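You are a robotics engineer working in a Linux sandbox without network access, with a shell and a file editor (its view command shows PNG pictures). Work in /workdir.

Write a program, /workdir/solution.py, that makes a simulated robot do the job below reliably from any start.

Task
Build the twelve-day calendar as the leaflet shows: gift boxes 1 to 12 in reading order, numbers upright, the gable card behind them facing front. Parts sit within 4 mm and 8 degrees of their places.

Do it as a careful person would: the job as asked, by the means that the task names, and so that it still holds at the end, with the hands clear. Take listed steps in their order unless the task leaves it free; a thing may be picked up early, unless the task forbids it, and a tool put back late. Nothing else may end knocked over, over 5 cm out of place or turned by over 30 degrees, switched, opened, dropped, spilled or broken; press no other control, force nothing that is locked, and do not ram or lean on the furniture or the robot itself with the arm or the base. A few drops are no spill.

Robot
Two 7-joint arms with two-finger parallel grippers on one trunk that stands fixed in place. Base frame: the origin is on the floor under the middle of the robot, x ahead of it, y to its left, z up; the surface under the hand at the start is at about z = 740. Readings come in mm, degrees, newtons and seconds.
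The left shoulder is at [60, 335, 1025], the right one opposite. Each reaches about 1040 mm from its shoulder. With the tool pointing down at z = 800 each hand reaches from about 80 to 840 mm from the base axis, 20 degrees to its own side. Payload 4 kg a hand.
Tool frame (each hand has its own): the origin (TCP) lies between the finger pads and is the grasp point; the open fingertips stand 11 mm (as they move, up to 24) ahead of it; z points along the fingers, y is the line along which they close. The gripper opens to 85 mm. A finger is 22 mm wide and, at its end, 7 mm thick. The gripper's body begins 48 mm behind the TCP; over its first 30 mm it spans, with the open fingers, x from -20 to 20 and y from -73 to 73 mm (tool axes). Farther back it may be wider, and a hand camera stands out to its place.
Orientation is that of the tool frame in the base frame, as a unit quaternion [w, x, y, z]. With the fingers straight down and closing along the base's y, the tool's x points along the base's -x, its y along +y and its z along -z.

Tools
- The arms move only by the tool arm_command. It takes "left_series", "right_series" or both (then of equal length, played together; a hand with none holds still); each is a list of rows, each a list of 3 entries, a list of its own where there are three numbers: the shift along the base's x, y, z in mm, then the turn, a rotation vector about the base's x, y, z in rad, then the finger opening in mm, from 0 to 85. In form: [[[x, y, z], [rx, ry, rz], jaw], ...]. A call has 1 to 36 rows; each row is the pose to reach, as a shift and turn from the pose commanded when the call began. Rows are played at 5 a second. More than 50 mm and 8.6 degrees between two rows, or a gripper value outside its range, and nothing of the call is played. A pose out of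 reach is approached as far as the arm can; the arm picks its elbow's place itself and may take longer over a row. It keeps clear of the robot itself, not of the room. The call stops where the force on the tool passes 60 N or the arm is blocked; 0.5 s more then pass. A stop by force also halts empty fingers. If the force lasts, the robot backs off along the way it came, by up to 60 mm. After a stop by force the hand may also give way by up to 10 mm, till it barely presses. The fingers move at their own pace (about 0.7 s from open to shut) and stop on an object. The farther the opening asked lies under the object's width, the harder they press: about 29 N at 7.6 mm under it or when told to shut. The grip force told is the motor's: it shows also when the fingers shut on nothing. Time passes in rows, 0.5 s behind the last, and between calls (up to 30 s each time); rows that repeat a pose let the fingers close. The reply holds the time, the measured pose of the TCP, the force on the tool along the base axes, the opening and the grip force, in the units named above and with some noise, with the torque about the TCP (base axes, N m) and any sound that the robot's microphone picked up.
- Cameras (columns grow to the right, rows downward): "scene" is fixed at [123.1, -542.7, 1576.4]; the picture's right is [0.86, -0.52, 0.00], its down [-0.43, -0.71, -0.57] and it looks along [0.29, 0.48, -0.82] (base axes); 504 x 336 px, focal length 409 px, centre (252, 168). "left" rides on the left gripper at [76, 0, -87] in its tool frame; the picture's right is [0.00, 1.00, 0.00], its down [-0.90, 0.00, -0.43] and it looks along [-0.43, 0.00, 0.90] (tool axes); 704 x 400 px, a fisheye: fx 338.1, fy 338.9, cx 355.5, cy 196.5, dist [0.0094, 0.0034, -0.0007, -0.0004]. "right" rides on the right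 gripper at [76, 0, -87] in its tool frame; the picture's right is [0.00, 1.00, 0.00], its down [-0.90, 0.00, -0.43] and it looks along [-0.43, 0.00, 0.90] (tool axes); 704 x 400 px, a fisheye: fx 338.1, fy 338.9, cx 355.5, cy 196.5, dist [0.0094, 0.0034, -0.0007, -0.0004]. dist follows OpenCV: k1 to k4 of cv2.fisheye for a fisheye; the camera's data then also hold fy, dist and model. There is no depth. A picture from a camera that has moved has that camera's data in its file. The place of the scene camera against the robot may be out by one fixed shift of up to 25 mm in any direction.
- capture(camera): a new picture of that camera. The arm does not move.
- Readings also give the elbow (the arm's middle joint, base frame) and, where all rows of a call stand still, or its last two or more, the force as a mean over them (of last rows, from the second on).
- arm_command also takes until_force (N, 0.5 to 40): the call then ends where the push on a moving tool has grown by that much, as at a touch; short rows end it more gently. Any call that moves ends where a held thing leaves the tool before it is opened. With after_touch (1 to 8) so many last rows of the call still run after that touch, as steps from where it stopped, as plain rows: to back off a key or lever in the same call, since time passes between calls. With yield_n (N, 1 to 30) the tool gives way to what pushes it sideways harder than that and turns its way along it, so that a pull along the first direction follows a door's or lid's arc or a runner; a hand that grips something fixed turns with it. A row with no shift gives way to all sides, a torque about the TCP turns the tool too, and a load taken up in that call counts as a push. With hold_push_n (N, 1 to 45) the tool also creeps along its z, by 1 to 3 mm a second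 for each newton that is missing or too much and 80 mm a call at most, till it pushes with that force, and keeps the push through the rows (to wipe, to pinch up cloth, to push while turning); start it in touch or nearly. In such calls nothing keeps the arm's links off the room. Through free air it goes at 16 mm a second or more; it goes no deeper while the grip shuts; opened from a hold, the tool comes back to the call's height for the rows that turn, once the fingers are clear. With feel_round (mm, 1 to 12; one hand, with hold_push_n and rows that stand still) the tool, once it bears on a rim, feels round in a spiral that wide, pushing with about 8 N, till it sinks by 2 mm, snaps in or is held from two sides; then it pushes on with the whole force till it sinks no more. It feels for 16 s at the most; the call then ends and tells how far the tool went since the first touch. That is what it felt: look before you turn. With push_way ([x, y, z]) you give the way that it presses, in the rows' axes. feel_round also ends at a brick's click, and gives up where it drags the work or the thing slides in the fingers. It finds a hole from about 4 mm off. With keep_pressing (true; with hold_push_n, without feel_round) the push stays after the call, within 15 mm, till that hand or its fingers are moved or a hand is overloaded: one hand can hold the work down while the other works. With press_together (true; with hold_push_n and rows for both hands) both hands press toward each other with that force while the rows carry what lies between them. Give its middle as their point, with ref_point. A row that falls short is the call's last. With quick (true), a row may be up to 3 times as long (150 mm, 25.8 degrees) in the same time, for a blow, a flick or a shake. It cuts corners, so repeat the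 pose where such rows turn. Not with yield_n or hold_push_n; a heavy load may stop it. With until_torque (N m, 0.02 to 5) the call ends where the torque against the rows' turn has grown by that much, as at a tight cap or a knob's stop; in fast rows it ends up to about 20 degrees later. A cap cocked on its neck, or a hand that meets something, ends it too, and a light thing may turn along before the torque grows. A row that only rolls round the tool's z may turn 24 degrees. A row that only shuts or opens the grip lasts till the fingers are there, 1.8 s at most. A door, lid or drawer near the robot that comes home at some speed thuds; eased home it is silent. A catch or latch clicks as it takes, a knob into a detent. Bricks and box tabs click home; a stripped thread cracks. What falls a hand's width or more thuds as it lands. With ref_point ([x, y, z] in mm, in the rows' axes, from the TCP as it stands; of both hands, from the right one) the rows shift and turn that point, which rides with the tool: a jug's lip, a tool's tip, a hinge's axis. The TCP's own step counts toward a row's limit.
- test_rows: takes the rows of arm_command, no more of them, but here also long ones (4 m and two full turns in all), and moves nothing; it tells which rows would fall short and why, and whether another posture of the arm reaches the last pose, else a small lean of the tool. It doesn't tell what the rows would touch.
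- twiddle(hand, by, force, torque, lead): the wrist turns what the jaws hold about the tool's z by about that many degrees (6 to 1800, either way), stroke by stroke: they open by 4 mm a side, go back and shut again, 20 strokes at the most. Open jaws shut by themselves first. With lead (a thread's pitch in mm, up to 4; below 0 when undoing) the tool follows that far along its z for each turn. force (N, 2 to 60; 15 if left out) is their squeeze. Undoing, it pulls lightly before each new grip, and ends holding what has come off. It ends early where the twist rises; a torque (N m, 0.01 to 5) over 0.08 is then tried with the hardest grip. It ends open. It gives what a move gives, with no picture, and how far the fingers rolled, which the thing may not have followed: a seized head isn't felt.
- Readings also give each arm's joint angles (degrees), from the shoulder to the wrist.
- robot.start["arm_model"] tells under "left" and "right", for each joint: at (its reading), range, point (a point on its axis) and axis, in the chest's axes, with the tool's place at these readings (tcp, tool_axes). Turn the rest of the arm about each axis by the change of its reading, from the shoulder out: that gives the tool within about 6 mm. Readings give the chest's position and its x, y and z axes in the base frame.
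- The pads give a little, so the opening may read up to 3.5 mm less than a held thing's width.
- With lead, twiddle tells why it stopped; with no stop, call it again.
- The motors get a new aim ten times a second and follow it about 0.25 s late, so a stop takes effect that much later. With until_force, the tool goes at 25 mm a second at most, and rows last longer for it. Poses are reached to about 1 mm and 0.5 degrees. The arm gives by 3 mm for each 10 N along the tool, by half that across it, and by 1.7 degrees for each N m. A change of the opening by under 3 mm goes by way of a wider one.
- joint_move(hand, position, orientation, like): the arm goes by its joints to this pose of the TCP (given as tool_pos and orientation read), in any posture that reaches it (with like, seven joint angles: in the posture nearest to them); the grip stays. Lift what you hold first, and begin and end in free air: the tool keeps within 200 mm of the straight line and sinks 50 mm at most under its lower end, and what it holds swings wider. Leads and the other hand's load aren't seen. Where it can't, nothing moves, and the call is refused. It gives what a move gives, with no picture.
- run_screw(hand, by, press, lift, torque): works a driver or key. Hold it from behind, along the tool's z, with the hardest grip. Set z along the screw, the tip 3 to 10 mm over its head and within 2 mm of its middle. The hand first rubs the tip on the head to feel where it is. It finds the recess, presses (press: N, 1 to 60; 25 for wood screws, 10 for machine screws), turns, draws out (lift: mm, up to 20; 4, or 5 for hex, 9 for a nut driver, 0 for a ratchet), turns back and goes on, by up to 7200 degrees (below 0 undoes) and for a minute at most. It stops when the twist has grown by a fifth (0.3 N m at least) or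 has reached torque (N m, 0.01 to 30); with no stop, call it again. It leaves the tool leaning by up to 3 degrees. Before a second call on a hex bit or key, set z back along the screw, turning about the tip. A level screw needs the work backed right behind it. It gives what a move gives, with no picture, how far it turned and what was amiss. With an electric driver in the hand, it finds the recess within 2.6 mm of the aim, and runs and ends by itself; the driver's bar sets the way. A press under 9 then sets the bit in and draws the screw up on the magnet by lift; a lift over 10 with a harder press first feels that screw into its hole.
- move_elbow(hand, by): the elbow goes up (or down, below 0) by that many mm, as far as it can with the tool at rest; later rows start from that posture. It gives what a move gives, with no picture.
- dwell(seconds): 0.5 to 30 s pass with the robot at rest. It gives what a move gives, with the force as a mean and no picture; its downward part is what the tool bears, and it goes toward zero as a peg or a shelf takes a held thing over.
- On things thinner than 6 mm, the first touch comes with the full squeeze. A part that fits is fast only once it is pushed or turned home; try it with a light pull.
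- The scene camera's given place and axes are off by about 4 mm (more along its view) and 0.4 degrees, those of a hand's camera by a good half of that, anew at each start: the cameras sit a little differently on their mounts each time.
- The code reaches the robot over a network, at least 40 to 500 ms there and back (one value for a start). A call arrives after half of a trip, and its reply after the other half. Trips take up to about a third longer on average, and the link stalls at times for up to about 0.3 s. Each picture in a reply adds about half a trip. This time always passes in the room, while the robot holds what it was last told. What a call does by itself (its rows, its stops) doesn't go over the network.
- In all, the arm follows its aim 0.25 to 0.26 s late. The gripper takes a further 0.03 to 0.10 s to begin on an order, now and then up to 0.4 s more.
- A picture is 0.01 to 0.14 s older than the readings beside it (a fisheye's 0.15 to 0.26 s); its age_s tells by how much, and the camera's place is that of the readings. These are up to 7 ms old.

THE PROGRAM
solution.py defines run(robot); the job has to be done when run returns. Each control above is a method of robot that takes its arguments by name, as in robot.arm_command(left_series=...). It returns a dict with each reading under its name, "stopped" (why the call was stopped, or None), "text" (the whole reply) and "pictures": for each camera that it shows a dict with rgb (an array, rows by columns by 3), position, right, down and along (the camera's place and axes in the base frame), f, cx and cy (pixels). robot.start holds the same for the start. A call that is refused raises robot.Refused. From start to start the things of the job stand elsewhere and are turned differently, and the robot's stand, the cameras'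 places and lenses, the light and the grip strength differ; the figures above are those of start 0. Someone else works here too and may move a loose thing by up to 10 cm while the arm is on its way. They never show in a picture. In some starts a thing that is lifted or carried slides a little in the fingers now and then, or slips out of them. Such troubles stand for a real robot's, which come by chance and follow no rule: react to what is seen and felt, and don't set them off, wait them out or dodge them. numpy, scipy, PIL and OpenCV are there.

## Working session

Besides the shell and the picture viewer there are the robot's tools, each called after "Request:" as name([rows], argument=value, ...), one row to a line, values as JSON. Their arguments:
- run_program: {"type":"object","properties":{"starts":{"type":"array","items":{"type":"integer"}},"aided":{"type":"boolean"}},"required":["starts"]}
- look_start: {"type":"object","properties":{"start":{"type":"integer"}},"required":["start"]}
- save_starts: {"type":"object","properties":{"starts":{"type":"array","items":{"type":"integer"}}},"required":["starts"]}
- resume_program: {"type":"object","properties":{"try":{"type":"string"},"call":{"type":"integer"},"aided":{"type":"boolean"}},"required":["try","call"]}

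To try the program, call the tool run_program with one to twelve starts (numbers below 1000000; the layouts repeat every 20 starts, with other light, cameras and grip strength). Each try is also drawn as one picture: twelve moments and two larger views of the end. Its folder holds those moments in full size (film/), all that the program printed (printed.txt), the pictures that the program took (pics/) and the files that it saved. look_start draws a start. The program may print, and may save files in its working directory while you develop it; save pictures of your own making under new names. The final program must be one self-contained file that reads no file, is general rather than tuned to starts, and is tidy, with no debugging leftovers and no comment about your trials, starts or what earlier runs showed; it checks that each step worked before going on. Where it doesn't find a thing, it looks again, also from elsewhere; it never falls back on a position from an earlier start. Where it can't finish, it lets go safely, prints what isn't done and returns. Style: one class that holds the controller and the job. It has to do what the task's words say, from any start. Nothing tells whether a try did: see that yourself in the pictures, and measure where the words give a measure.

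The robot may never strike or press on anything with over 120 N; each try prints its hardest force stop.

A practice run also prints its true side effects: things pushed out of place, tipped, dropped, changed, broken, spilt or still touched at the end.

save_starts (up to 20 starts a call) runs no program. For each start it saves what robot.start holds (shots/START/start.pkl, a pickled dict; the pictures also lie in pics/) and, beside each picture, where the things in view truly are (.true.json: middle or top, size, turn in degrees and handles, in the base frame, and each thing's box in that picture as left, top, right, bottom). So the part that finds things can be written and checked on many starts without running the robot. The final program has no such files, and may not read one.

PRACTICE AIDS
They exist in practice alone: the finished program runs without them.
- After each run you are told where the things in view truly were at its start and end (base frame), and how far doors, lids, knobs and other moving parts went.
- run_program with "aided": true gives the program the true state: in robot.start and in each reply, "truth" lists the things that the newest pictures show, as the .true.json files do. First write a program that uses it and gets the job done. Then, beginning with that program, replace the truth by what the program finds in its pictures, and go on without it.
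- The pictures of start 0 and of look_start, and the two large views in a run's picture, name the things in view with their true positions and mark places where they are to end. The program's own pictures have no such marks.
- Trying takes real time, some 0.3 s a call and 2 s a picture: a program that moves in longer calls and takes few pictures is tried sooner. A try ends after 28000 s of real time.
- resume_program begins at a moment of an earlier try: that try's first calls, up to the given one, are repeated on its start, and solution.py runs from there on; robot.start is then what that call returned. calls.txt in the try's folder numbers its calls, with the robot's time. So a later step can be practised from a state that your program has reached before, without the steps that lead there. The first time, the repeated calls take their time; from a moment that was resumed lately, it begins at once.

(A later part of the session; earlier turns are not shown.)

```bash
cd /workdir && cat src/a_head.py src/c_move.py
```

```text
"""Builds the twelve-day calendar: dividers, numbered gift boxes, gable card.

Poses are 4x4 matrices in the base frame (mm, degrees). A hand's pose has z up along the
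hand, the fingers closing along y and the camera on its -x side. A part's pose has x along
the reading direction and y toward the calendar's back. Its origin is the middle of the
underside (frame, dividers, card) or of the labelled top (boxes).
"""
import copy
from functools import partial
from itertools import product
from types import SimpleNamespace

import cv2
import numpy as np
from scipy.ndimage import gaussian_filter1d
from scipy.optimize import linear_sum_assignment
from scipy.spatial.transform import Rotation

# Robot.
HANDS = ('left', 'right')
SHOULDER = {'left': np.array([60., 335., 1025.]), 'right': np.array([60., -335., 1025.])}
WRIST, ARM_REACH, WRIST_TURN = 310., 722., 160.
CAMERA = np.array([-75.6, 0., 87.1])
TOOL_DOWN = np.diag([-1., 1., -1.])
PARK = {'left': (320, 470, 1030, 180), 'right': (320, -380, 1030, 180)}
CRUISE = 900.
SIDE = {'left': 1, 'right': -1}
OTHER = {'left': 'right', 'right': 'left'}
TIP_BY_OPENING = ([0, 20, 44, 56, 70, 85], [24., 23.8, 21.8, 19.9, 16.2, 10.8])

# Kit, as the leaflet shows it.
TABLE_Z, MAT_Z = 740., 746.
FLOOR, RIM, FRAME_X, FRAME_Y = 6., 36., 105.5, 87.
PITCH, GRID_Y, CARD_SLOT_Y = 49., -6., 77.5
CELL, DEPTH = 46., RIM - FLOOR
BOX, BOX_HEIGHT, CUBE = 43., 46., 22.
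BOX_GRIP, BOX_HOVER = 11., 60.
RACK_PITCH, RACK_BOARD, RACK_X, RACK_Y = 50., 12., 40., 140.
RACK_ORDER = ('short', 'short', 'short', 'long', 'long', 'card')
CARD = RACK_ORDER.index('card')
PLATE_OUTLINE = {
    'long': [(100, 0), (102, 2), (102, 30)],
    'short': [(75, 0), (77, 2), (77, 30)],
    'card': [(78, 0), (80, 2), (80, 62), (0, 108)],
}
PINCH_ALONG = {'long': (25, 50, 70), 'short': (0, 25, 50), 'card': (0,)}
PINCH_DEPTH = {'long': 15, 'short': 15, 'card': 28}
NOTCHES = {'long': ((-49, 0, 49), 8), 'short': ((-24.5, 24.5), -8)}
NAMES = {'long': 'long divider', 'short': 'short divider', 'card': 'gable card'}
BOX_COLOUR = dict(enumerate(
    'red green yellow teal purple white teal purple white red green yellow'.split(), 1))
HUE = {'red': 356., 'wood': 35., 'yellow': 43., 'green': 134., 'teal': 183., 'purple': 266.}
HOUSE = [(0, 19.5), (17.8, 4.2), (15.6, 4.2), (15.6, -16.8), (-15.6, -16.8), (-15.6, 4.2),
         (-17.8, 4.2)]
BAUBLE = [(4, 18.2), *((15.5 * np.sin(a), 15.5 * np.cos(a) - 3) for a in np.linspace(.26, 6.023, 38)),
          (-4, 18.2)]
DIGIT_STROKES = {
    '0': [[0, 7, 3, 6, 4.3, 2, 4.3, -2, 3, -6, 0, -7, -3, -6, -4.3, -2, -4.3, 2, -3, 6, 0, 7]],
    '1': [[-4.3, 4, .3, 7, .3, -7], [-4.3, -7, 5, -7]],
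    '2': [[-4.2, 4, -2.7, 6.3, 0, 7, 2.8, 6.3, 4, 3.7, 3, 1, -2.5, -3.7, -4.3, -7, 4.7, -7]],
    '3': [[-4.2, 4.3, -2.5, 6.5, 0, 7, 2.8, 6.3, 3.9, 3.8, 2.6, 1.2, -1, .3, 3, -.8, 4.3, -3.6,
           3, -6.3, 0, -7, -2.8, -6.4, -4.4, -4]],
    '4': [[2.6, -7.3, 2.6, 7, -4.8, -3.6, 5.2, -3.6]],
    '5': [[3.9, 7, -3.3, 7, -3.8, .3, 0, 2, 3, 1, 4.3, -2.4, 3, -6, 0, -7, -2.8, -6.4, -4.3, -4.3]],
    '6': [[3.8, 5, 2.3, 6.7, 0, 7, -2.9, 5.3, -4.1, 0, -3.2, -5, 0, -7, 3, -6, 4.3, -2.6, 3, .9,
           0, 1.9, -3.9, -.8]],
    '7': [[-4.5, 7, 4.3, 7, 1, 1.5, -.8, -3, -1.3, -7.3]],
    '8': [[0, .4, -3, 1.6, -3.9, 4, -2.7, 6.4, 0, 7.1, 2.7, 6.4, 3.9, 4, 3, 1.6, 0, .4, -3.2, -.9,
           -4.3, -3.5, -3, -6.3, 0, -7.1, 3, -6.3, 4.3, -3.5, 3.2, -.9, 0, .4]],
    '9': [[-3.8, -5, -2.3, -6.7, 0, -7, 2.9, -5.3, 4.1, 0, 3.2, 5, 0, 7, -3, 6, -4.3, 2.6, -3, -.9,
           0, -1.9, 3.9, .8]],
}

# Raster of the height map: its corner, rows and columns, and step.
MAP_CORNER, MAP_SIZE, MAP_STEP = np.array([100., -800.]), (800, 500), 2.

# Spread of the expected pose for a fit: x, y, z, yaw, pitch, roll.
FIXED = 1e-3
ON_TABLE = (20, 20, FIXED, 10, FIXED, FIXED)
NEARLY_STILL = (2, 2, FIXED, 1, FIXED, FIXED)
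FALLEN = (4, 4, 4, 5, 5, 8)


def pose(x=0., y=0., z=0., yaw=0., pitch=0., roll=0.):
    matrix = np.eye(4)
    matrix[:3, :3] = Rotation.from_euler('ZYX', [yaw, pitch, roll], degrees=True).as_matrix()
    matrix[:3, 3] = x, y, z
    return matrix


def coords(matrix):
    """x, y, z, yaw, pitch and roll of a pose."""
    return np.r_[matrix[:3, 3], Rotation.from_matrix(matrix[:3, :3]).as_euler('ZYX', degrees=True)]


def offset(base, other):
    """The coordinates of one pose in the axes of another."""
    return coords(np.linalg.inv(base) @ other)


def placed(matrix, points):
    return np.asarray(points, float) @ matrix[:3, :3].T + matrix[:3, 3]


def wrap(angle):
    return (angle + 180.) % 360. - 180.


def grid(xs, ys, zs=(0.,)):
    return np.array(list(product(xs, ys, zs)), float)


def solve(residual, spread, scale, start=None, steps=5):
    """Robust Gauss-Newton with a zero-mean prior; gives the solution and its residuals."""
    spread = np.array(spread, float)
    x = np.zeros(len(spread)) if start is None else start.copy()
    free = np.flatnonzero(spread > FIXED)
    for _ in range(steps):
        r = residual(x)
        slope = np.stack([(residual(x + .1 * np.eye(len(x))[i]) - r) / .1 for i in free], 1)
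        weighted = slope.T / (scale ** 2 + r ** 2)
        prior = 1 / spread[free] ** 2
        x[free] -= np.linalg.solve(weighted @ slope + np.diag(prior), weighted @ r + prior * x[free])
    return x, residual(x)


def apart(a, b):
    """The distance between the origins of two poses in the level plane."""
    return np.linalg.norm(a[:2, 3] - b[:2, 3])


def tilt(matrix):
    return np.degrees(np.arccos(np.clip(matrix[2, 2], -1, 1)))


def solid(corners, material):
    """A convex shape, seen by its silhouette."""
    return SimpleNamespace(corners=np.array(corners, float), edges=None, material=material)


def mirrored(outline, ys):
    return [(side * x, y, z) for x, z in outline for side in (-1, 1) for y in ys]


def label(number):
    """The house or bauble on a box's lid, as edges that run clockwise."""
    corners = np.pad(HOUSE if number <= 6 else BAUBLE, ((0, 0), (0, 1)))
    edges = np.stack([corners, np.roll(corners, -1, 0)], 1)
    edges = edges[np.linalg.norm(edges[:, 0] - edges[:, 1], axis=1) > 2.3]
    return SimpleNamespace(corners=corners, edges=edges,
                           material='dark' if BOX_COLOUR[number] == 'white' else 'pale')


def block(x, y, top, bottom=0.):
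    return grid((-x, x), (-y, y), (bottom, top))


def figure(faces, colour):
    """What is looked for when a part has fallen: faces round its middle, and their colour.

    A face is an axis, its distance along that axis, and its corners in the two other axes.
    It stands for the opposite face as well. Its edges become points with outward directions.
    """
    points, outward, axes = [], [], []
    for axis, distance, corners in faces:
        ring = np.insert(np.array(corners, float), axis, distance, axis=1)
        for a, b in zip(ring, np.roll(ring, -1, 0)):
            count = int(np.linalg.norm(b - a) / 20) + 1
            normal = np.cross(b - a, np.eye(3)[axis]) / np.linalg.norm(b - a)
            points += [a + (b - a) * (k + .5) / count for k in range(count)]
            outward += [normal * np.sign(normal @ (a - ring.mean(0)))] * count
            axes += [axis] * count
    return SimpleNamespace(points=np.array(points), outward=np.array(outward), axes=np.array(axes),
                           half=np.abs(points).max(0), colour=colour)


def rectangle(x, y):
    return [(-x, -y), (x, -y), (x, y), (-x, y)]


FRAME = solid(grid((-FRAME_X, FRAME_X), (-FRAME_Y, FRAME_Y), (0, RIM)), 'blue')
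PLATE = {kind: solid(mirrored(outline, (-1.5, 1.5)), 'wood')
         for kind, outline in PLATE_OUTLINE.items()}
CARD_FACE = solid(mirrored(((78, 0), (80, 2), (80, 54), (0, 99.5)), (-1.5,)), 'red')
CARD_GABLE = SimpleNamespace(edges=np.array([[(-78, -1.5, 55.1), (0, -1.5, 99.5)],
                                             [(0, -1.5, 99.5), (78, -1.5, 55.1)]]), material='red')
LABEL = {number: label(number) for number in BOX_COLOUR}
CARD_PLACE = pose(0, CARD_SLOT_Y, FLOOR)
CARD_TOP = np.array([(x, 0, 108 - 46 * abs(x) / 80) for x in range(-80, 81, 10)])
BOX_CORNERS = grid((-BOX / 2, BOX / 2), (-BOX / 2, BOX / 2), (-BOX_HEIGHT, 0))
BOX_ABOVE_RIM = grid((-BOX / 2, BOX / 2), (-BOX / 2, BOX / 2), (DEPTH - BOX_HEIGHT, 0))
BOX_FOOT = SimpleNamespace(edges=np.array([[(-21.2, -17, -BOX_HEIGHT), (-21.2, 17, -BOX_HEIGHT)]] * 2),
                           material=None)
LID_POINTS = grid(np.arange(-19.5, 20), np.arange(-19.5, 20))
CUBE_TURNS = [pose(0, 0, 0, 0, pitch, roll) @ pose(yaw=yaw) for yaw in range(0, 360, 90)
              for pitch, roll in ((0, 0), (0, 90), (0, 180), (0, -90), (90, 0), (-90, 0))]
BOX_FIGURE = {number: figure([(axis, CUBE, rectangle(CUBE, CUBE)) for axis in range(3)], colour)
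              for number, colour in BOX_COLOUR.items()}
PLATE_FIGURES = {
    'long': [figure([(1, 1.5, rectangle(102, 15))], 'wood')],
    'short': [figure([(1, 1.5, rectangle(77, 15))], 'wood')],
    'card': [figure([(1, 1.5, [(-80, -54), (80, -54), (80, eaves), (0, eaves + 46), (-80, eaves)])],
                    colour) for eaves, colour in ((0, 'red'), (8, 'wood'))],
}
# Where a hand holds a part out to the other one: the two lean apart at a right angle.
MEETING = {hand: pose(470, 0, 910, 180, 0, 45 * SIDE[hand]) for hand in HANDS}


class Calendar:
    """The controller of both arms and the job."""

    def __init__(self, robot):
        self.robot = robot
        self.state = robot.start
        self.aim = {hand: self.hand_pose(hand) for hand in HANDS}
        self.jaw = {hand: 85. for hand in HANDS}
        self.mount = {hand: np.zeros(6) for hand in HANDS}
        self.white = {}
        self.labels = {number: self.draw_label(number) for number in BOX_COLOUR}
        self.label_bank = self.turned_labels()
        self.frame = None
        self.rack = None
        self.boxes = {}
        self.racked = set(range(len(RACK_ORDER)))
        self.seated = set()
        self.walls = {(0, 0), (0, 4), (1, 0), (1, 3)}
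        self.load = None
        self.last_held = None
        self.work_area = None
        self.active = None

    # ------------------------------------------------------------------ motion

    @staticmethod
    def stretch(hand, where):
        """The distance from the shoulder to the wrist."""
        return np.linalg.norm(placed(where, (0, 0, WRIST)) - SHOULDER[hand])

    @staticmethod
    def bearing(hand, point):
        """The yaw at which the wrist is in the middle of its range."""
        dx, dy = point[:2] - SHOULDER[hand][:2]
        return 180. + np.degrees(np.arctan2(dy, dx))

    def twist(self, hand, where):
        """How far the wrist is turned from the middle of its range."""
        return wrap(coords(where)[3] - self.bearing(hand, where[:3, 3]))

    def strain(self, hand, where, rise):
        """The cost of taking a hand to a pose from that far above it."""
        twist = abs(self.twist(hand, where))
        if self.stretch(hand, pose(z=rise) @ where) > ARM_REACH or twist > WRIST_TURN:
            return np.inf
        return max(twist - 110, 0) ** 2 / 100

    def pulled_in(self, hand, where):
        """The pose, shifted toward the shoulder as far as its reach asks."""
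        where = where.copy()
        for _ in range(200):
            if self.stretch(hand, where) <= ARM_REACH:
                break
            toward = SHOULDER[hand][:2] - where[:2, 3]
            where[:2, 3] += 2 * toward / np.linalg.norm(toward)
        return where

    def hand_fits(self, heights, where, opening):
        """Whether a hand at a pose stays clear of the things on a height map."""
        half, parts = opening / 2, []
        for back in range(0, 100, 8):
            wide = np.interp(back, (38, 50), (13, 22))
            outer = np.interp(back, (0, 20, 38, 50, 88), (half + 8, half + 11, half + 24, half + 32, 73))
            ys = np.linspace(half * (back < 45), outer, 3 + back // 8)
            parts.append(grid(np.linspace(-wide, wide, 7), np.r_[ys, -ys], (back - self.tip(opening),)))
        parts.append(CAMERA + grid(*[np.linspace(-28, 28, 8)] * 2, (-18, 35)))
        parts += [placed(pose(yaw=yaw), grid((50,), (0,), range(80, 320, 20))) for yaw in range(0, 360, 15)]
        return self.clearance(heights, placed(where, np.vstack(parts))).min() > -1

    def move(self, hand, *targets, jaw=None, step=40., touch=None, rest=1):
        """Takes a hand through some poses; False if a touch or a blockage ended the move."""
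        if jaw is not None:
            self.jaw[hand] = float(jaw)
        path, last = [], self.aim[hand]
        for target in targets:
            a, b = coords(last), coords(target)
            for end, where in ((a, last), (b, target)):
                end[3] = self.bearing(hand, end) + self.twist(hand, where)
            count = int(np.ceil(max(np.linalg.norm((b - a)[:3]) / step,
                                    np.linalg.norm((b - a)[3:]) / 8, 1)))
            path += [pose(*(a + (b - a) * (k + 1) / count)) for k in range(count)]
            last = target
        path += [last] * rest
        for first in range(0, len(path), 36):
            base, part = self.aim[hand], path[first:first + 36]
            rows = [[(p[:3, 3] - base[:3, 3]).tolist(),
                     Rotation.from_matrix(p[:3, :3] @ base[:3, :3].T).as_rotvec().tolist(),
                     self.jaw[hand]] for p in part]
            guard = {'until_force': touch} if touch else {}
            self.state = self.robot.arm_command(**{hand + '_series': rows}, **guard)
            if self.load:
                self.last_held = self.hand_pose(self.load.hand)[:3, 3]
                if self.state[self.load.hand + '_grip_width'] < max(self.load.width - 7, 1):
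                    self.load = None
            if self.state['stopped']:
                self.aim[hand] = self.hand_pose(hand)
                return False
            self.aim[hand] = part[-1]
        error = offset(last, self.hand_pose(hand))
        arrived = np.linalg.norm(error[:3]) < 8 and np.linalg.norm(error[3:]) < 4
        self.aim[hand] = last @ pose(*(error / 2 if arrived else error))
        return arrived

    def spiral(self, hand, goal, held, top, bottom, radius, touch=8):
        """Lowers a held part on a narrow spiral, which lets it find an opening.

        Gives the height over its goal at which it came to rest.
        """
        path = [pose(radius * np.cos(k * np.pi / 3), radius * np.sin(k * np.pi / 3), z)
                for k, z in enumerate(np.arange(top, bottom, -.5))] + [pose(z=bottom)]
        self.move(hand, *(goal @ p @ np.linalg.inv(held) for p in path), step=8, touch=touch, rest=3)
        return offset(goal, self.hand_pose(hand) @ held)[2]

    def lower(self, hand, goal, held, bottom, touch):
        """Lowers a held part straight until it touches; gives its height over its goal."""
        self.move(hand, goal @ pose(z=bottom) @ np.linalg.inv(held), step=3.5, touch=touch)
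        return offset(goal, self.hand_pose(hand) @ held)[2]

    def press(self, hand, top, force=9):
        """Presses shut fingertips on a top at a pose; gives how far above it they came to rest."""
        def cost(option):
            where = top @ pose(0, 0, 0, *option) @ pose(0, 3.5, self.tip(0))
            return (2 * abs(option[1]) + min(self.strain(hand, where, 30), 1000)
                    + abs(self.twist(hand, where) - self.twist(hand, self.aim[hand])) / 20)

        turn, lean = min(product((45, 135, 225, 315), (0, 10, -10, 20, -20)), key=cost)
        tips = np.linalg.inv(pose(0, 0, 9 * np.sin(np.radians(abs(lean))), turn, lean)
                             @ pose(0, 3.5, self.tip(0)))
        above = top @ pose(z=32) @ np.linalg.inv(tips)
        self.travel(hand, above, self.aim[hand][2, 3], jaw=0)
        height = self.lower(hand, top, tips, -5, force)
        self.move(hand, above, rest=0)
        return height

    def set_jaw(self, hand, opening):
        """Opens or shuts the fingers where they are; gives the width that they then have."""
        self.jaw[hand] = float(opening)
        self.state = self.robot.arm_command(
            **{hand + '_series': [[[0., 0., 0.], [0., 0., 0.], self.jaw[hand]]] * 3})
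        return self.state[hand + '_grip_width']

    def release(self, hand, opening, rise):
        self.set_jaw(hand, opening)
        self.load = None
        self.move(hand, pose(z=rise) @ self.aim[hand], step=15, rest=0)

    def grasp(self, hand, source, grip, width, corners):
        """Shuts the fingers on a part and makes it the load; False if they find no such width."""
        if not max(width - 4.5, 1) < self.set_jaw(hand, max(width - 13, 0)) < width + 2.5:
            return False
        here = self.hand_pose(hand)
        miss = offset(source @ grip, here) * [1, 0, 1, 0, 1, 0]
        self.load = SimpleNamespace(hand=hand, home=here, held=np.linalg.inv(grip @ pose(*miss)),
                                    width=width, corners=corners)
        return True

    @staticmethod
    def approach(where):
        """The pose from which open fingers slide down over a part to a grip."""
        closing = where[:3, 1]
        return pose(*(28 * (np.eye(3)[2] - closing[2] * closing))) @ where

    def take(self, hand, source, grip, width, opening, corners):
        """Grips a part and lifts it a little; False if the fingers miss it."""
        self.use(hand)
        at = source @ grip
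        above = self.approach(at)
        if not (self.travel(hand, above, 915, jaw=opening) and self.move(hand, above)):
            return False
        self.move(hand, at, step=5, touch=4)
        if offset(at, self.hand_pose(hand))[2] < 6 and self.grasp(hand, source, grip, width, corners):
            self.move(hand, pose(z=22) @ self.aim[hand], step=8, rest=0)
            return True
        self.set_jaw(hand, opening)
        self.move(hand, above)
        return False

    def put_down(self):
        """Sets whatever is held down at its home: where it came from, unless it got another."""
        load = self.load
        if load:
            self.move(load.hand, self.pulled_in(load.hand, pose(z=40) @ self.aim[load.hand]), step=5)
            self.travel(load.hand, pose(z=30) @ load.home, 930)
        if self.load:
            self.move(load.hand, pose(z=-5) @ load.home, step=3.5, touch=5)
            self.release(load.hand, min(load.width + 12, 85), 40)

    def hand_over(self, meeting, grip, width):
        """Holds the load out at a pose, where the other hand takes it with a grip; True if it has."""
        load = self.load
        giver, taker = load.hand, OTHER[load.hand]
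        self.travel(giver, meeting @ np.linalg.inv(load.held), 930)
        where = self.hand_pose(giver) @ load.held
        at = where @ grip
        taken = (self.load and self.travel(taker, at @ pose(z=60), 1000, jaw=width + 18)
                 and self.move(taker, at @ pose(z=25)) and self.move(taker, at, step=5, touch=4)
                 and self.load and self.grasp(taker, where, grip, width, load.corners))
        self.active = giver if taken else taker
        self.set_jaw(self.active, min(load.width + 14, 85) if taken else width + 18)
        self.move(self.active, self.aim[self.active] @ pose(z=60), step=10)
        self.use(taker if taken else giver)
        if not taken:
            self.put_down()
        return bool(self.load)

    @staticmethod
    def at_height(where, z):
        where = where.copy()
        where[2, 3] = z
        return where

    def travel(self, hand, target, height=CRUISE, jaw=None):
        """Goes up to a height, across, and down to the target; backs off upward if it is stopped."""
        here = self.aim[hand]
        up, over = (self.pulled_in(hand, self.at_height(p, max(height, p[2, 3])))
                    for p in (here, target))
        if here[2, 3] < height - 1 and not self.move(hand, up, rest=0):
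            return False
        if self.move(hand, *[over] * int(target[2, 3] < height - 1), target, jaw=jaw):
            return True
        self.move(hand, self.pulled_in(hand, pose(z=15) @ self.aim[hand]))
        return False

    def use(self, hand):
        """Makes room for one hand, or for none, by parking the one in use."""
        if self.active not in (None, hand):
            self.travel(self.active, pose(*PARK[self.active]), 960, jaw=85)
        self.active = hand

    def take_posture(self, hand):
        """Brings an arm into an elbow-up posture with the wrist in mid range."""
        self.state = self.robot.joint_move(
            hand=hand, position=[400, SHOULDER[hand][1], 1030], orientation=[0, 1, 0, 0],
            like=[0, 5, 0, 100, 0, 75, 0])
        self.aim[hand] = self.hand_pose(hand)

    def viewpoint(self, hand, point, distance, yaw, pitch, slant):
        """The hand's pose that puts its camera that far above a point, at a slant from the vertical."""
        back = placed(pose(yaw=yaw), (-distance * np.tan(np.radians(slant)), 0, distance))
        return self.pulled_in(hand, pose(*(point + back), yaw, pitch) @ pose(*-CAMERA))

    def look(self, hand, point, distance, yaw=180., pitch=8., slant=12., jaw=85):
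        self.use(hand)
        self.travel(hand, self.viewpoint(hand, point, distance, yaw, pitch, slant), jaw=jaw)
        return self.shoot(hand)

    def glances(self, hand, point, jaw=62):
        """Pictures of a point: one from where the hand is, then some from around it, past any glare."""
        yield self.shoot(hand)
        yaw = coords(self.aim[hand])[3]
        for shift in ((70, 0), (10, 75), (10, -75)):
            where = self.at_height(pose(*point, yaw) @ pose(*shift), max(CRUISE + 20, point[2] + 110))
            self.travel(hand, self.pulled_in(hand, where), jaw=jaw)
            yield self.shoot(hand)

    def sweep(self, near):
        """Pictures of the whole table, one after another, beginning near a point."""
        points = grid((380, 580), (-420, -200, 20, 240, 420), (MAT_Z,))
        for point in sorted(points, key=lambda p: np.linalg.norm(p - near)):
            yield self.look('left' if point[1] > 0 else 'right', point, 340)


    def circle(self, point, distance, heights):
        """Slanted pictures of a point from four sides."""
        hand = 'left' if point[1] > 0 else 'right'
        point = np.r_[point[:2], MAT_Z + 28]
        views = []
        for turn in (-135, -45, 45, 135):
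            for slant in (33, 20, 5):
                angles = self.bearing(hand, point) + turn, -6, slant
                if self.hand_fits(heights, self.viewpoint(hand, point, distance - 10, *angles), 85):
                    views.append(self.look(hand, point, distance, *angles))
                    break
        self.travel(hand, pose(*PARK[hand]), 960)
        self.take_posture(hand)
        return views
```

```bash
cd /workdir && cat src/d_job.py
```

```text
    # ------------------------------------------------------------------ survey

    def find_frame(self, views):
        """Finds the frame anew in some views, by its rim or the boxes in it; False if they hide it."""
        guesses = [self.spot_frame(views)]
        for box in self.spot_boxes(views[0], MAT_Z + FLOOR + BOX_HEIGHT) if self.seated else ():
            number = max(box.scores, key=box.scores.get)
            if number in self.seated:
                guesses.append(box.where @ np.linalg.inv(self.cell(number)))
        frame, share = max((self.fit_outline(views, guess, [FRAME], ON_TABLE, (16, 8, 5))
                            for guess in guesses if guess is not None),
                           key=lambda fit: fit[1], default=(None, 0))
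        if share < .25:
            return False
        if self.frame is not None and abs(offset(self.frame, frame)[3]) > 90:
            frame = frame @ pose(yaw=180)
        self.shift_frame(frame)
        return True

    def shift_frame(self, frame):
        for number in self.seated:
            self.boxes[number] = frame @ np.linalg.inv(self.frame) @ self.boxes[number]
        self.frame = frame

    def search_frame(self):
        near = np.array([550, 0, MAT_Z]) if self.frame is None else self.frame[:3, 3]
        if not any(self.find_frame([view]) for view in self.sweep(near)):
            raise RuntimeError('the frame is not to be found')

    def frame_edges(self, view, axis):
        """The top edges of the frame, and of the dividers in it, that lie across one of its axes."""
        counts, middle = (4, 3), np.array([0, GRID_Y, RIM])
        across, along = np.eye(3)[axis], np.eye(3)[1 - axis]
        inner, outer = [], []
        for side in (-1, 1):
            run = np.outer((-1, 1), np.cross((0, 0, 1), side * across))
            for k, j in product(range(counts[axis]), range(counts[1 - axis])):
                if (axis, k + (side > 0)) in self.walls:
                    cell = (k - (counts[axis] - 1) / 2) * across + (j - (counts[1 - axis] - 1) / 2) * along
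                    inner.append(middle + PITCH * cell + side * across * CELL / 2 + run * 20)
            half = np.array([FRAME_X, FRAME_Y, 0])
            if side * offset(self.frame, view.eye)[axis] < half[axis]:
                outer.append((0, 0, RIM) + half * (side * across - run))
        return [SimpleNamespace(edges=np.array(edges), material=material)
                for edges, material in ((inner, 'pale'), (outer, 'blue'))]

    def track_labels(self, view):
        """Follows small shifts of the frame by the boxes in it; False if too few of them are seen."""
        labels = [SimpleNamespace(edges=placed(np.linalg.inv(self.frame) @ self.boxes[n], LABEL[n].edges),
                                  material=LABEL[n].material) for n in self.seated]
        if len(labels) < 3:
            return False
        frame, share = self.fit_outline([view], self.frame, labels, NEARLY_STILL, (9, 5, 3))
        seen = share > .4 and self.support([view], frame, labels)[0] > 60
        if seen:
            self.shift_frame(frame)
        return seen

    def track_frame(self, view):
        """Follows small shifts of the frame in a close picture; False if it is not seen there."""
        by_labels = self.track_labels(view)
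        for number in self.seated:
            self.hide(view, placed(self.boxes[number], BOX_ABOVE_RIM), 1)
        edges = [self.frame_edges(view, axis) for axis in (0, 1)]
        frame, _ = self.fit_outline([view], self.frame, sum(edges, []), NEARLY_STILL,
                                    (4, 2) if by_labels else (9, 5, 2))
        shift = offset(self.frame, frame)
        agree, seen = np.array([self.support([view], frame, shapes) for shapes in edges]).T
        if agree.sum() < 40 or ((seen > 30) & (agree < .4 * seen)).any():
            return by_labels
        shift[:2] *= agree > 12
        self.shift_frame(self.frame @ pose(*(shift / 3 if by_labels else shift)))
        return True

    def overlook_frame(self, hand):
        """Finds the frame anew from higher up, with whatever is in the hand."""
        for dx, dy in ((0, 0), (0, 120), (0, -120), (-120, 0)):
            view = self.look(hand, self.frame[:3, 3] + [dx, dy, 0], 340, jaw=None)
            if self.load:
                self.hide(view, placed(view.tool @ self.load.held, self.load.corners))
            if self.find_frame([view]):
                self.track_frame(view)
                return
        raise RuntimeError('the frame is not to be found')

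    def frame_in_place(self, hand, view):
        """Updates the frame from a close picture; False if the hand has to follow it."""
        before = self.frame
        if self.track_frame(view):
            return apart(before, self.frame) < 8
        self.overlook_frame(hand)
        return False

    def calibrate(self, hand):
        """Looks at the frame from three sides, to learn the camera's seat and the frame's pose."""
        for _ in range(3):
            middle = placed(self.frame, (0, 0, RIM))
            bearing = self.bearing(hand, middle)
            views = [self.look(hand, middle, distance, bearing + turn, pitch, 12 - pitch)
                     for turn, distance, pitch in ((-95, 200, -5), (0, 215, 10), (95, 200, -5))]
            self.frame, _ = self.fit_outline(views, self.frame, [FRAME], ON_TABLE, (24, 12))
            if self.fit_mounts(views, hand):
                self.frame = self.face_front(views, self.frame)
                return views
            if not self.find_frame(views[-1:]):
                self.search_frame()
        raise RuntimeError('the frame could not be measured')

    def survey(self):
        """Finds the frame, the rack and the boxes."""
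        for hand in HANDS:
            self.take_posture(hand)
        views = []
        for hand, y in (('left', 220), ('right', -200)):
            self.move(hand, pose(600, y, 1130, 180, 5) @ pose(*-CAMERA))
            views.append(self.shoot(hand))
        self.active = 'left'
        if not self.find_frame(views):
            self.search_frame()
        views += self.calibrate('right')
        views.append(self.look('right', placed(self.frame, (0, 0, 0)) + [-110, -150, 0], 320))
        views += self.calibrate('left')
        for view in views:
            view.eye = view.given @ pose(*self.mount[view.hand])
        self.update_boxes(views[:2] + views[5:6])
        if not self.find_rack(views[:2]):
            self.search_rack()
        corners = [placed(self.frame, FRAME.corners), placed(self.rack, grid((-40, 40), (-130, 130))),
                   *(placed(where, BOX_CORNERS) for where in self.boxes.values())]
        self.work_area = cv2.convexHull(np.vstack(corners)[:, :2].astype(np.float32))

    # ------------------------------------------------------------------ dividers and card

    @staticmethod
    def rack_place(slot):
        return pose(0, (slot - 2.5) * RACK_PITCH)

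    def find_rack(self, views):
        """Finds the rack in some views and makes sure of it by a look at the card's red face."""
        rack = self.spot_rack(views, self.racked)
        if rack is None:
            return False
        yaw = min(coords(rack)[3] + np.array([0, 180]), key=lambda yaw: abs(wrap(yaw - 200)))
        view = self.look('left', rack[:3, 3], 290, yaw, 15, 0)
        closer = self.spot_rack([view], self.racked)
        cards = [(rack if closer is None else closer) @ pose(yaw=yaw) @ self.rack_place(slot)
                 for yaw in (0, 180) for slot in (CARD - 1, CARD, CARD + 1)]
        card, share = max((self.fit_outline([view], card, [CARD_FACE], ON_TABLE, (14, 8, 4))
                           for card in cards), key=lambda fit: fit[1])
        if share > .35:
            self.rack = card @ np.linalg.inv(self.rack_place(CARD))
        return share > .35

    def search_rack(self):
        near = (self.frame if self.rack is None else self.rack)[:3, 3]
        if not any(self.find_rack([view]) for view in self.sweep(near)):
            raise RuntimeError('the rack is not to be found')

    def measure_racked(self, slot):
        """The pose of a part in the rack from a close look; None if it is not there."""
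        kind = RACK_ORDER[slot]
        expected = self.rack @ self.rack_place(slot)
        yaw = coords(self.rack)[3] - 90
        if kind == 'card':
            view = self.look('left', placed(expected, (0, -75, 0)), 270, yaw, 15, 0)
            where, share = self.fit_outline([view], expected, [CARD_FACE], ON_TABLE)
        else:
            view = self.look('left', placed(expected, (0, 0, 15)), 235, yaw, 0, 17)
            where, share = self.fit_outline([view], expected, [PLATE[kind]], ON_TABLE)
        if share < .35:
            return None
        if slot in self.racked:
            self.rack = where @ np.linalg.inv(self.rack_place(slot))
        return where

    def meets_card(self, where):
        """Whether the gripper or its camera at this pose would meet the card in the rack."""
        x, y, z = placed(np.linalg.inv(where) @ self.rack @ self.rack_place(CARD), CARD_TOP).T
        knuckles = (np.abs(x) < 26) & (np.abs(y) < 76) & (z > 25)
        camera = (np.abs(x + 30) < 78) & (np.abs(y) < 48) & (z > 60)
        return CARD in self.racked and (knuckles | camera).any()

    def plate_options(self, hand, slot, source, place, alongs, depth):
        """Ways to pinch a part and take it to its place as (cost, grip, place as turned), best first."""
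        kind = RACK_ORDER[slot]
        top = PLATE_OUTLINE[kind][-1][1]
        options = []
        for along, side, flip, lean in product(alongs, (0, 180), (0,) if kind == 'card' else (0, 180),
                                               (0, 10, -10, 20, -20)):
            grip = pose(yaw=side) @ pose(-along, 0, top - depth, 0, lean) @ pose(z=self.tip(0))
            goal = self.frame @ place @ pose(yaw=flip)
            ends = (source @ pose(z=25) @ grip, goal @ pose(z=RIM + 10) @ grip)
            cost = abs(lean) + sum(3 * max(self.stretch(hand, p) - ARM_REACH + 12, 0)
                                   + max(abs(self.twist(hand, p)) - 110, 0) ** 2 / 50 for p in ends)
            cost += abs(self.twist(hand, ends[0]) - self.twist(hand, ends[1])) / 60 + along / 5
            cost += 40 * (slot != CARD and self.meets_card(goal @ grip))
            options.append((cost, grip, place @ pose(yaw=flip)))
        return sorted(options, key=lambda option: option[0])

    def pick_plate(self, slot, place):
        """Takes a part from the rack or from where it fell; gives its place as turned, or None."""
        kind = RACK_ORDER[slot]
        along, depth = (68, 12) if slot == CARD - 1 else (PINCH_ALONG[kind][0], PINCH_DEPTH[kind])
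        for _ in range(3 if slot in self.racked else 1):
            source = self.measure_racked(slot)
            if source is not None:
                _, grip, turned = self.plate_options('left', slot, source, place, (along,), depth)[0]
                if self.take('left', source, grip, 3, 20, PLATE[kind].corners):
                    self.racked.discard(slot)
                    return turned
            elif slot in self.racked:
                self.search_rack()
        if slot in self.racked:
            self.racked.discard(slot)
            self.last_held = (self.rack @ self.rack_place(slot))[:3, 3]
        return self.recover_plate(slot, place)

    def aim_plate(self, hand, kind, held, place):
        """Brings a held part over its slot; gives its pose in the hand as seen there."""
        hover = pose(z=DEPTH + (30 if kind == 'card' else 20))
        height = MAT_Z + (70 if kind == 'card' else 130) - placed(held, PLATE[kind].corners)[:, 2].min()
        for _ in range(5):
            target = self.frame @ place @ hover @ np.linalg.inv(held)
            near = apart(target, self.aim[hand]) < 15
            arrived = self.load and self.travel(hand, target, 0 if near else height)
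            if not self.load:
                return None
            if not arrived:
                continue
            view = self.shoot(hand)
            where, share = self.fit_outline([view], view.tool @ held, [PLATE[kind]],
                                            (3, 1, FIXED, .3, FIXED, FIXED), (10, 5, 3))
            if share > .5:
                held = np.linalg.inv(view.tool) @ where
            self.hide(view, placed(where, PLATE[kind].corners))
            if self.frame_in_place(hand, view):
                return held
        raise RuntimeError(f'the {NAMES[kind]} could not be brought over its slot')

    def level_plate(self, hand, kind, held, place):
        """Sets a held part on the level tops beside its slot, which rights it in the fingers."""
        rest = self.frame @ place @ pose(0, -22, BOX_HEIGHT if kind == 'card' else DEPTH)
        above = rest @ pose(z=20) @ np.linalg.inv(held)
        self.move(hand, self.at_height(self.aim[hand], above[2, 3]), above, step=10)
        height = np.clip(self.lower(hand, rest, held, -8, 14), -6, 10)
        self.move(hand, above, step=10)
        return held @ pose(z=-height)

    def put_plate(self, hand, kind, held, place):
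        """Lowers a held part into its slot and lets go; False if it left the fingers on the way."""
        for radius in (2, 2.5, 3, 3.5, 3.5):
            held = self.aim_plate(hand, kind, held, place)
            if held is None:
                return False
            goal = self.frame @ place
            height = self.spiral(hand, goal, held, DEPTH + 6, DEPTH - 8, radius)
            hangs = abs(np.dot(self.state[hand + '_torque'], goal[:3, 1])) > .16
            if not self.load:
                break
            if height < DEPTH - 5.5 and not hangs:
                height = self.lower(hand, goal, held, -5, 10)
                if height > 6:
                    self.spiral(hand, goal, held, height, -3, 1, touch=14)
                break
            held = self.level_plate(hand, kind, held, place)
        else:
            raise RuntimeError(f'the {NAMES[kind]} does not go into its slot')
        self.release(hand, 16, 45)
        return True

    def seat_plate(self, hand, kind, place):
        """Presses a part home; True if its top is then felt at the right height."""
        half, shoulder = PLATE_OUTLINE[kind][2]
        top = pose(z=PLATE_OUTLINE[kind][-1][1])
        for force in (9, 14, 20):
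            height = self.press(hand, self.frame @ place @ top, force)
            if abs(height) < 2.5:
                return True
            self.overlook_frame(hand)
            for side in (-1, 1) if height > 0 and kind != 'card' else ():
                self.press(hand, self.frame @ place @ pose(side * (half - 14), 0, shoulder), force)
        return False

    def set_plate(self, slot, place):
        kind = RACK_ORDER[slot]
        for _ in range(6):
            turned = self.pick_plate(slot, place)
            if (self.load and self.put_plate(self.active, kind, self.load.held, turned)
                    and self.seat_plate(self.active, kind, place)):
                return
        raise RuntimeError(f'the {NAMES[kind]} could not be set in')

    @staticmethod
    def divider_place(axis, line):
        """A line of the grid; the lines are counted along one of the frame's axes."""
        if axis == 0:
            return pose((line - 2) * PITCH, GRID_Y, FLOOR, 90)
        return pose(0, GRID_Y + (line - 1.5) * PITCH, FLOOR)

    def set_divider(self, slot, axis, line):
        self.set_plate(slot, self.divider_place(axis, line))
        self.walls.add((axis, line))

    # ------------------------------------------------------------------ boxes

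    @staticmethod
    def cell(number):
        """Where a box's lid belongs in the frame."""
        row, column = divmod(number - 1, 4)
        return pose((column - 1.5) * PITCH, GRID_Y + (1 - row) * PITCH, FLOOR + BOX_HEIGHT)

    def update_boxes(self, views):
        """Takes over the loose boxes that some views show; gives their numbers."""
        found = self.name_boxes(views)
        self.boxes = {n: where for n, where in self.boxes.items()
                      if n in self.seated or all(apart(where, new) > 35 for new in found.values())}
        self.boxes.update(found)
        return set(found)

    def search_box(self, number):
        """Finds a box again; unless two views agree that it stands on the mat, it counts as fallen."""
        near = self.boxes.pop(number, self.frame)[:3, 3]
        if any(number in self.update_boxes([view]) for view in self.sweep(near)):
            first = self.boxes.pop(number)
            near = first[:3, 3]
            if (not self.over(self.frame, near, FRAME_X + 15, FRAME_Y + 15)
                    and number in self.update_boxes([self.look(self.active, near, 200, 180, -6, 30)])
                    and apart(first, self.boxes[number]) < 4):
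                return
        self.boxes.pop(number, None)
        self.recover_box(number, near)

    def see_box_at(self, view, number, goal):
        """The pose of a box if a picture shows it at its goal, within the allowance; else None."""
        where, share = self.fit_outline([view], goal, [LABEL[number]], ON_TABLE, (8, 4, 2))
        match, shades = self.read_lid(view, where, number)
        error = offset(goal, where)
        if (share > .6 and match > .5 and self.colour_match(shades, number) > .3
                and np.abs(error[:2]).max() < 3.5 and abs(error[3]) < 6):
            return where
        return None

    def obstacles(self, number):
        """Points on the level outlines of the things that fingers round a box could meet."""
        def ring(half_x, half_y):
            return np.vstack([grid(np.linspace(-half_x, half_x, int(half_x)), (-half_y, half_y)),
                              grid((-half_x, half_x), np.linspace(-half_y, half_y, int(half_y)))])

        points = [placed(where, ring(BOX / 2, BOX / 2))
                  for n, where in self.boxes.items() if n != number and n not in self.seated]
        return np.vstack([*points, placed(self.frame, ring(FRAME_X, FRAME_Y)),
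                          placed(self.rack, ring(RACK_X + 2, RACK_Y)),
                          placed(self.rack @ self.rack_place(CARD), ring(80, 3))])

    def finger_room(self, number, where):
        """The free gaps beside a box on the two sides where a hand at this pose has its fingers."""
        points = placed(np.linalg.inv(where), self.obstacles(number))
        ys = points[np.abs(points[:, 0]) < 14, 1]
        return np.array([np.min(side * ys[side * ys > 0], initial=99.) for side in (1, -1)]) - BOX / 2

    def has_neighbour(self, number, grip):
        """Whether a seated box stands under a finger when this one is set in with that grip."""
        beside = [self.cell(number) @ pose(*(side * PITCH * grip[:3, 1])) for side in (-1, 1)]
        return any(apart(self.cell(n), where) < 20 for n in self.seated for where in beside)

    def box_options(self, number, source, goal, final):
        """Ways to take a box from one pose to another as (cost, hand, grip), best first."""
        options = []
        for hand, turn, lean in product(HANDS, (0, 90, 180, 270), (0, 14, -14)):
            grip = pose(0, 0, -BOX_GRIP, turn, lean) @ pose(z=self.tip(BOX))
            a, b = source @ grip, goal @ grip
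            cost = self.strain(hand, a, BOX_HOVER) + self.strain(hand, b, BOX_HOVER) + 2 * abs(lean)
            if cost == np.inf or self.meets_card(a) or self.meets_card(b):
                continue
            room = self.finger_room(number, source @ pose(yaw=turn)).min()
            if room > 9.5:
                cost += abs(self.twist(hand, a) - self.twist(hand, b)) / 30 + 3 * max(20 - room, 0)
                cost += 15 * (hand != self.active) + 8 * (final and self.has_neighbour(number, grip))
                options.append((cost, hand, grip))
        return sorted(options, key=lambda option: option[0])

    @staticmethod
    def over(base, point, half_x, half_y):
        return (np.abs(placed(np.linalg.inv(base), point)[:2]) < (half_x, half_y)).all()

    def free_spots(self, number):
        """Poses on the mat where a box would stand with room for the fingers."""
        obstacles = self.obstacles(number)
        for point in grid(range(250, 800, 20), range(-450, 450, 20), (MAT_Z + BOX_HEIGHT,)):
            if (cv2.pointPolygonTest(self.work_area, tuple(point[:2]), True) >= 20
                    and np.linalg.norm(obstacles[:, :2] - point[:2], axis=1).min() >= 42
                    and not self.over(self.frame, point, FRAME_X, FRAME_Y)
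                    and not self.over(self.rack, point, 80, RACK_Y)):
                yield from (pose(*point, coords(self.frame)[3] + yaw) for yaw in range(0, 360, 90))

    def stopover(self, number):
        """A free spot where a box can be put down and taken on to its cell, or None."""
        source, goal = self.boxes[number], self.frame @ self.cell(number)
        best = (np.inf, None)
        for spot in self.free_spots(number):
            there = self.box_options(number, source, spot, False)
            onward = there and self.box_options(number, spot, goal, True)
            if onward:
                cost = there[0][0] + onward[0][0] + apart(spot, source) / 50
                best = min(best, (cost, spot), key=lambda option: option[0])
        return best[1]

    def pick_box(self, number, hand, grip):
        """Grips a box; gives its pose in the hand, or None if it has to be planned for anew."""
        self.use(hand)
        expected = self.boxes[number]
        if not self.travel(hand, expected @ pose(z=BOX_HOVER) @ grip, jaw=62):
            return None
        if not any(number in self.update_boxes([view]) for view in self.glances(hand, expected[:3, 3])):
            self.search_box(number)
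            return None
        source = self.boxes[number]
        room = self.finger_room(number, source @ pose(yaw=coords(grip)[3]))
        if apart(expected, source) > 15 or abs(offset(expected, source)[3]) > 15 or room.min() < 9:
            return None
        play = np.clip((room - 7.5) / 2, 1, 7)
        at = source @ grip @ pose(y=(play[0] - play[1]) / 2)
        if (self.travel(hand, pose(z=19) @ at, self.aim[hand][2, 3], jaw=BOX + play.sum())
                and self.move(hand, at, step=5, touch=4)
                and self.grasp(hand, source, grip, BOX, BOX_CORNERS)):
            return self.load.held
        self.release(hand, BOX + play.sum(), BOX_HOVER)
        return None

    def see_held_box(self, view, number, held):
        """A held box's pose in the hand, from its squeezed label and its near lower edge."""
        turn = pose(yaw=90 * round(coords(np.linalg.inv(held))[3] / 90))
        squeeze = [1, np.clip(self.state[view.hand + '_grip_width'] / BOX, .96, 1), 1]
        lid = SimpleNamespace(edges=placed(turn.T, LABEL[number].edges) * squeeze,
                              material=LABEL[number].material)
        for slide in (0, -6, -12):
            where, _ = self.fit_outline([view], view.tool @ pose(z=slide) @ held @ turn, [lid],
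                                        (3, 1, 4, .4, FIXED, FIXED), (10, 5, 3))
            where, share = self.fit_outline([view], where, [lid, BOX_FOOT],
                                            (2, 1, 2, .4, .3, FIXED), (4, 2))
            if share > .7:
                return np.linalg.inv(view.tool) @ where @ turn.T
        return held

    def carry_height(self, hand, target, held):
        """The height of the hand at which a held box passes over everything on its way."""
        card = placed(self.rack @ self.rack_place(CARD), CARD_TOP)
        way = np.linspace(self.aim[hand][:2, 3], target[:2, 3], 30)
        past_card = np.linalg.norm(way[:, None] - card[:, :2], axis=2).min() < 60
        top = card[:, 2].max() if past_card else MAT_Z + FLOOR + BOX_HEIGHT
        return top + BOX_HOVER - held[2, 3]

    def aim_box(self, number, hand, held, spot):
        """Brings a held box over its cell or a spot; gives its pose in the hand as seen there."""
        for _ in range(5):
            goal = self.frame @ self.cell(number) if spot is None else spot
            target = goal @ pose(z=BOX_HOVER) @ np.linalg.inv(held)
            arrived = self.load and self.travel(hand, target, self.carry_height(hand, target, held))
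            if not self.load:
                return None
            if not arrived:
                continue
            view = self.shoot(hand)
            held = self.see_held_box(view, number, held)
            self.hide(view, placed(view.tool @ held, BOX_CORNERS))
            if spot is not None or self.frame_in_place(hand, view):
                return held
        raise RuntimeError(f'box {number} could not be brought over its place')

    def enter_cell(self, number, hand, held, radius):
        """Lowers a held box as deep into its cell as the fingers may go; False if it catches."""
        goal, grip = self.frame @ self.cell(number), np.linalg.inv(held)
        self.move(hand, goal @ pose(z=BOX_HEIGHT + 4) @ grip, rest=0)
        if self.spiral(hand, goal, held, DEPTH + 3, DEPTH - 6, radius, touch=7) > DEPTH - 3.5:
            return False
        bottom = -2.
        if self.has_neighbour(number, grip):
            bottom = 2.5 - placed(grip, grid((-11, 11), (0,), (-self.tip(BOX),)))[:, 2].min()
        return self.lower(hand, goal, held, bottom, 4) < max(bottom + 3, 18)

    def put_box(self, number, hand, held, spot):
        """Sets a held box into its cell, or onto a spot; False if it has to be picked anew."""
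        for radius in (1.2, 2.2, 3):
            held = self.aim_box(number, hand, held, spot)
            if held is None:
                return False
            if spot is None:
                placed_well = self.enter_cell(number, hand, held, radius)
            else:
                placed_well = self.lower(hand, spot, held, -2, 4) < 5
            if placed_well or not self.load:
                self.release(hand, 52, 20)
                return True
            self.move(hand, pose(z=30) @ self.aim[hand], step=10)
        self.put_down()
        return False

    def confirm_box(self, number, hand, grip):
        """Looks whether a box sits in its cell, and if so counts it as seated."""
        goal = self.frame @ self.cell(number)
        self.move(hand, goal @ pose(z=BOX_HOVER) @ grip, jaw=62)
        for view in self.glances(hand, goal[:3, 3]):
            bare = copy.deepcopy(view)
            self.hide(bare, placed(goal, BOX_ABOVE_RIM), 3)
            self.track_frame(bare)
            where = self.see_box_at(view, number, self.frame @ self.cell(number))
            if where is not None:
                self.boxes[number] = where
                self.seated.add(number)
                return True
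        return False

    def set_box(self, number):
        """Brings a box into its cell, by way of a free spot where no single grip reaches."""
        for _ in range(10):
            if number not in self.boxes:
                self.search_box(number)
            if number in self.seated:
                return
            source, goal, spot = self.boxes[number], self.frame @ self.cell(number), None
            options = self.box_options(number, source, goal, True)
            if not options:
                spot = self.stopover(number)
                if spot is None:
                    break
                options = self.box_options(number, source, spot, False)
            _, hand, grip = options[0]
            held = self.pick_box(number, hand, grip)
            if held is None:
                continue
            if not self.put_box(number, hand, held, spot):
                self.boxes[number] = self.hand_pose(hand)
            elif spot is not None:
                self.boxes[number] = spot
                continue
            elif self.confirm_box(number, hand, grip):
                return
            self.search_box(number)
        raise RuntimeError(f'box {number} could not be set in')
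```

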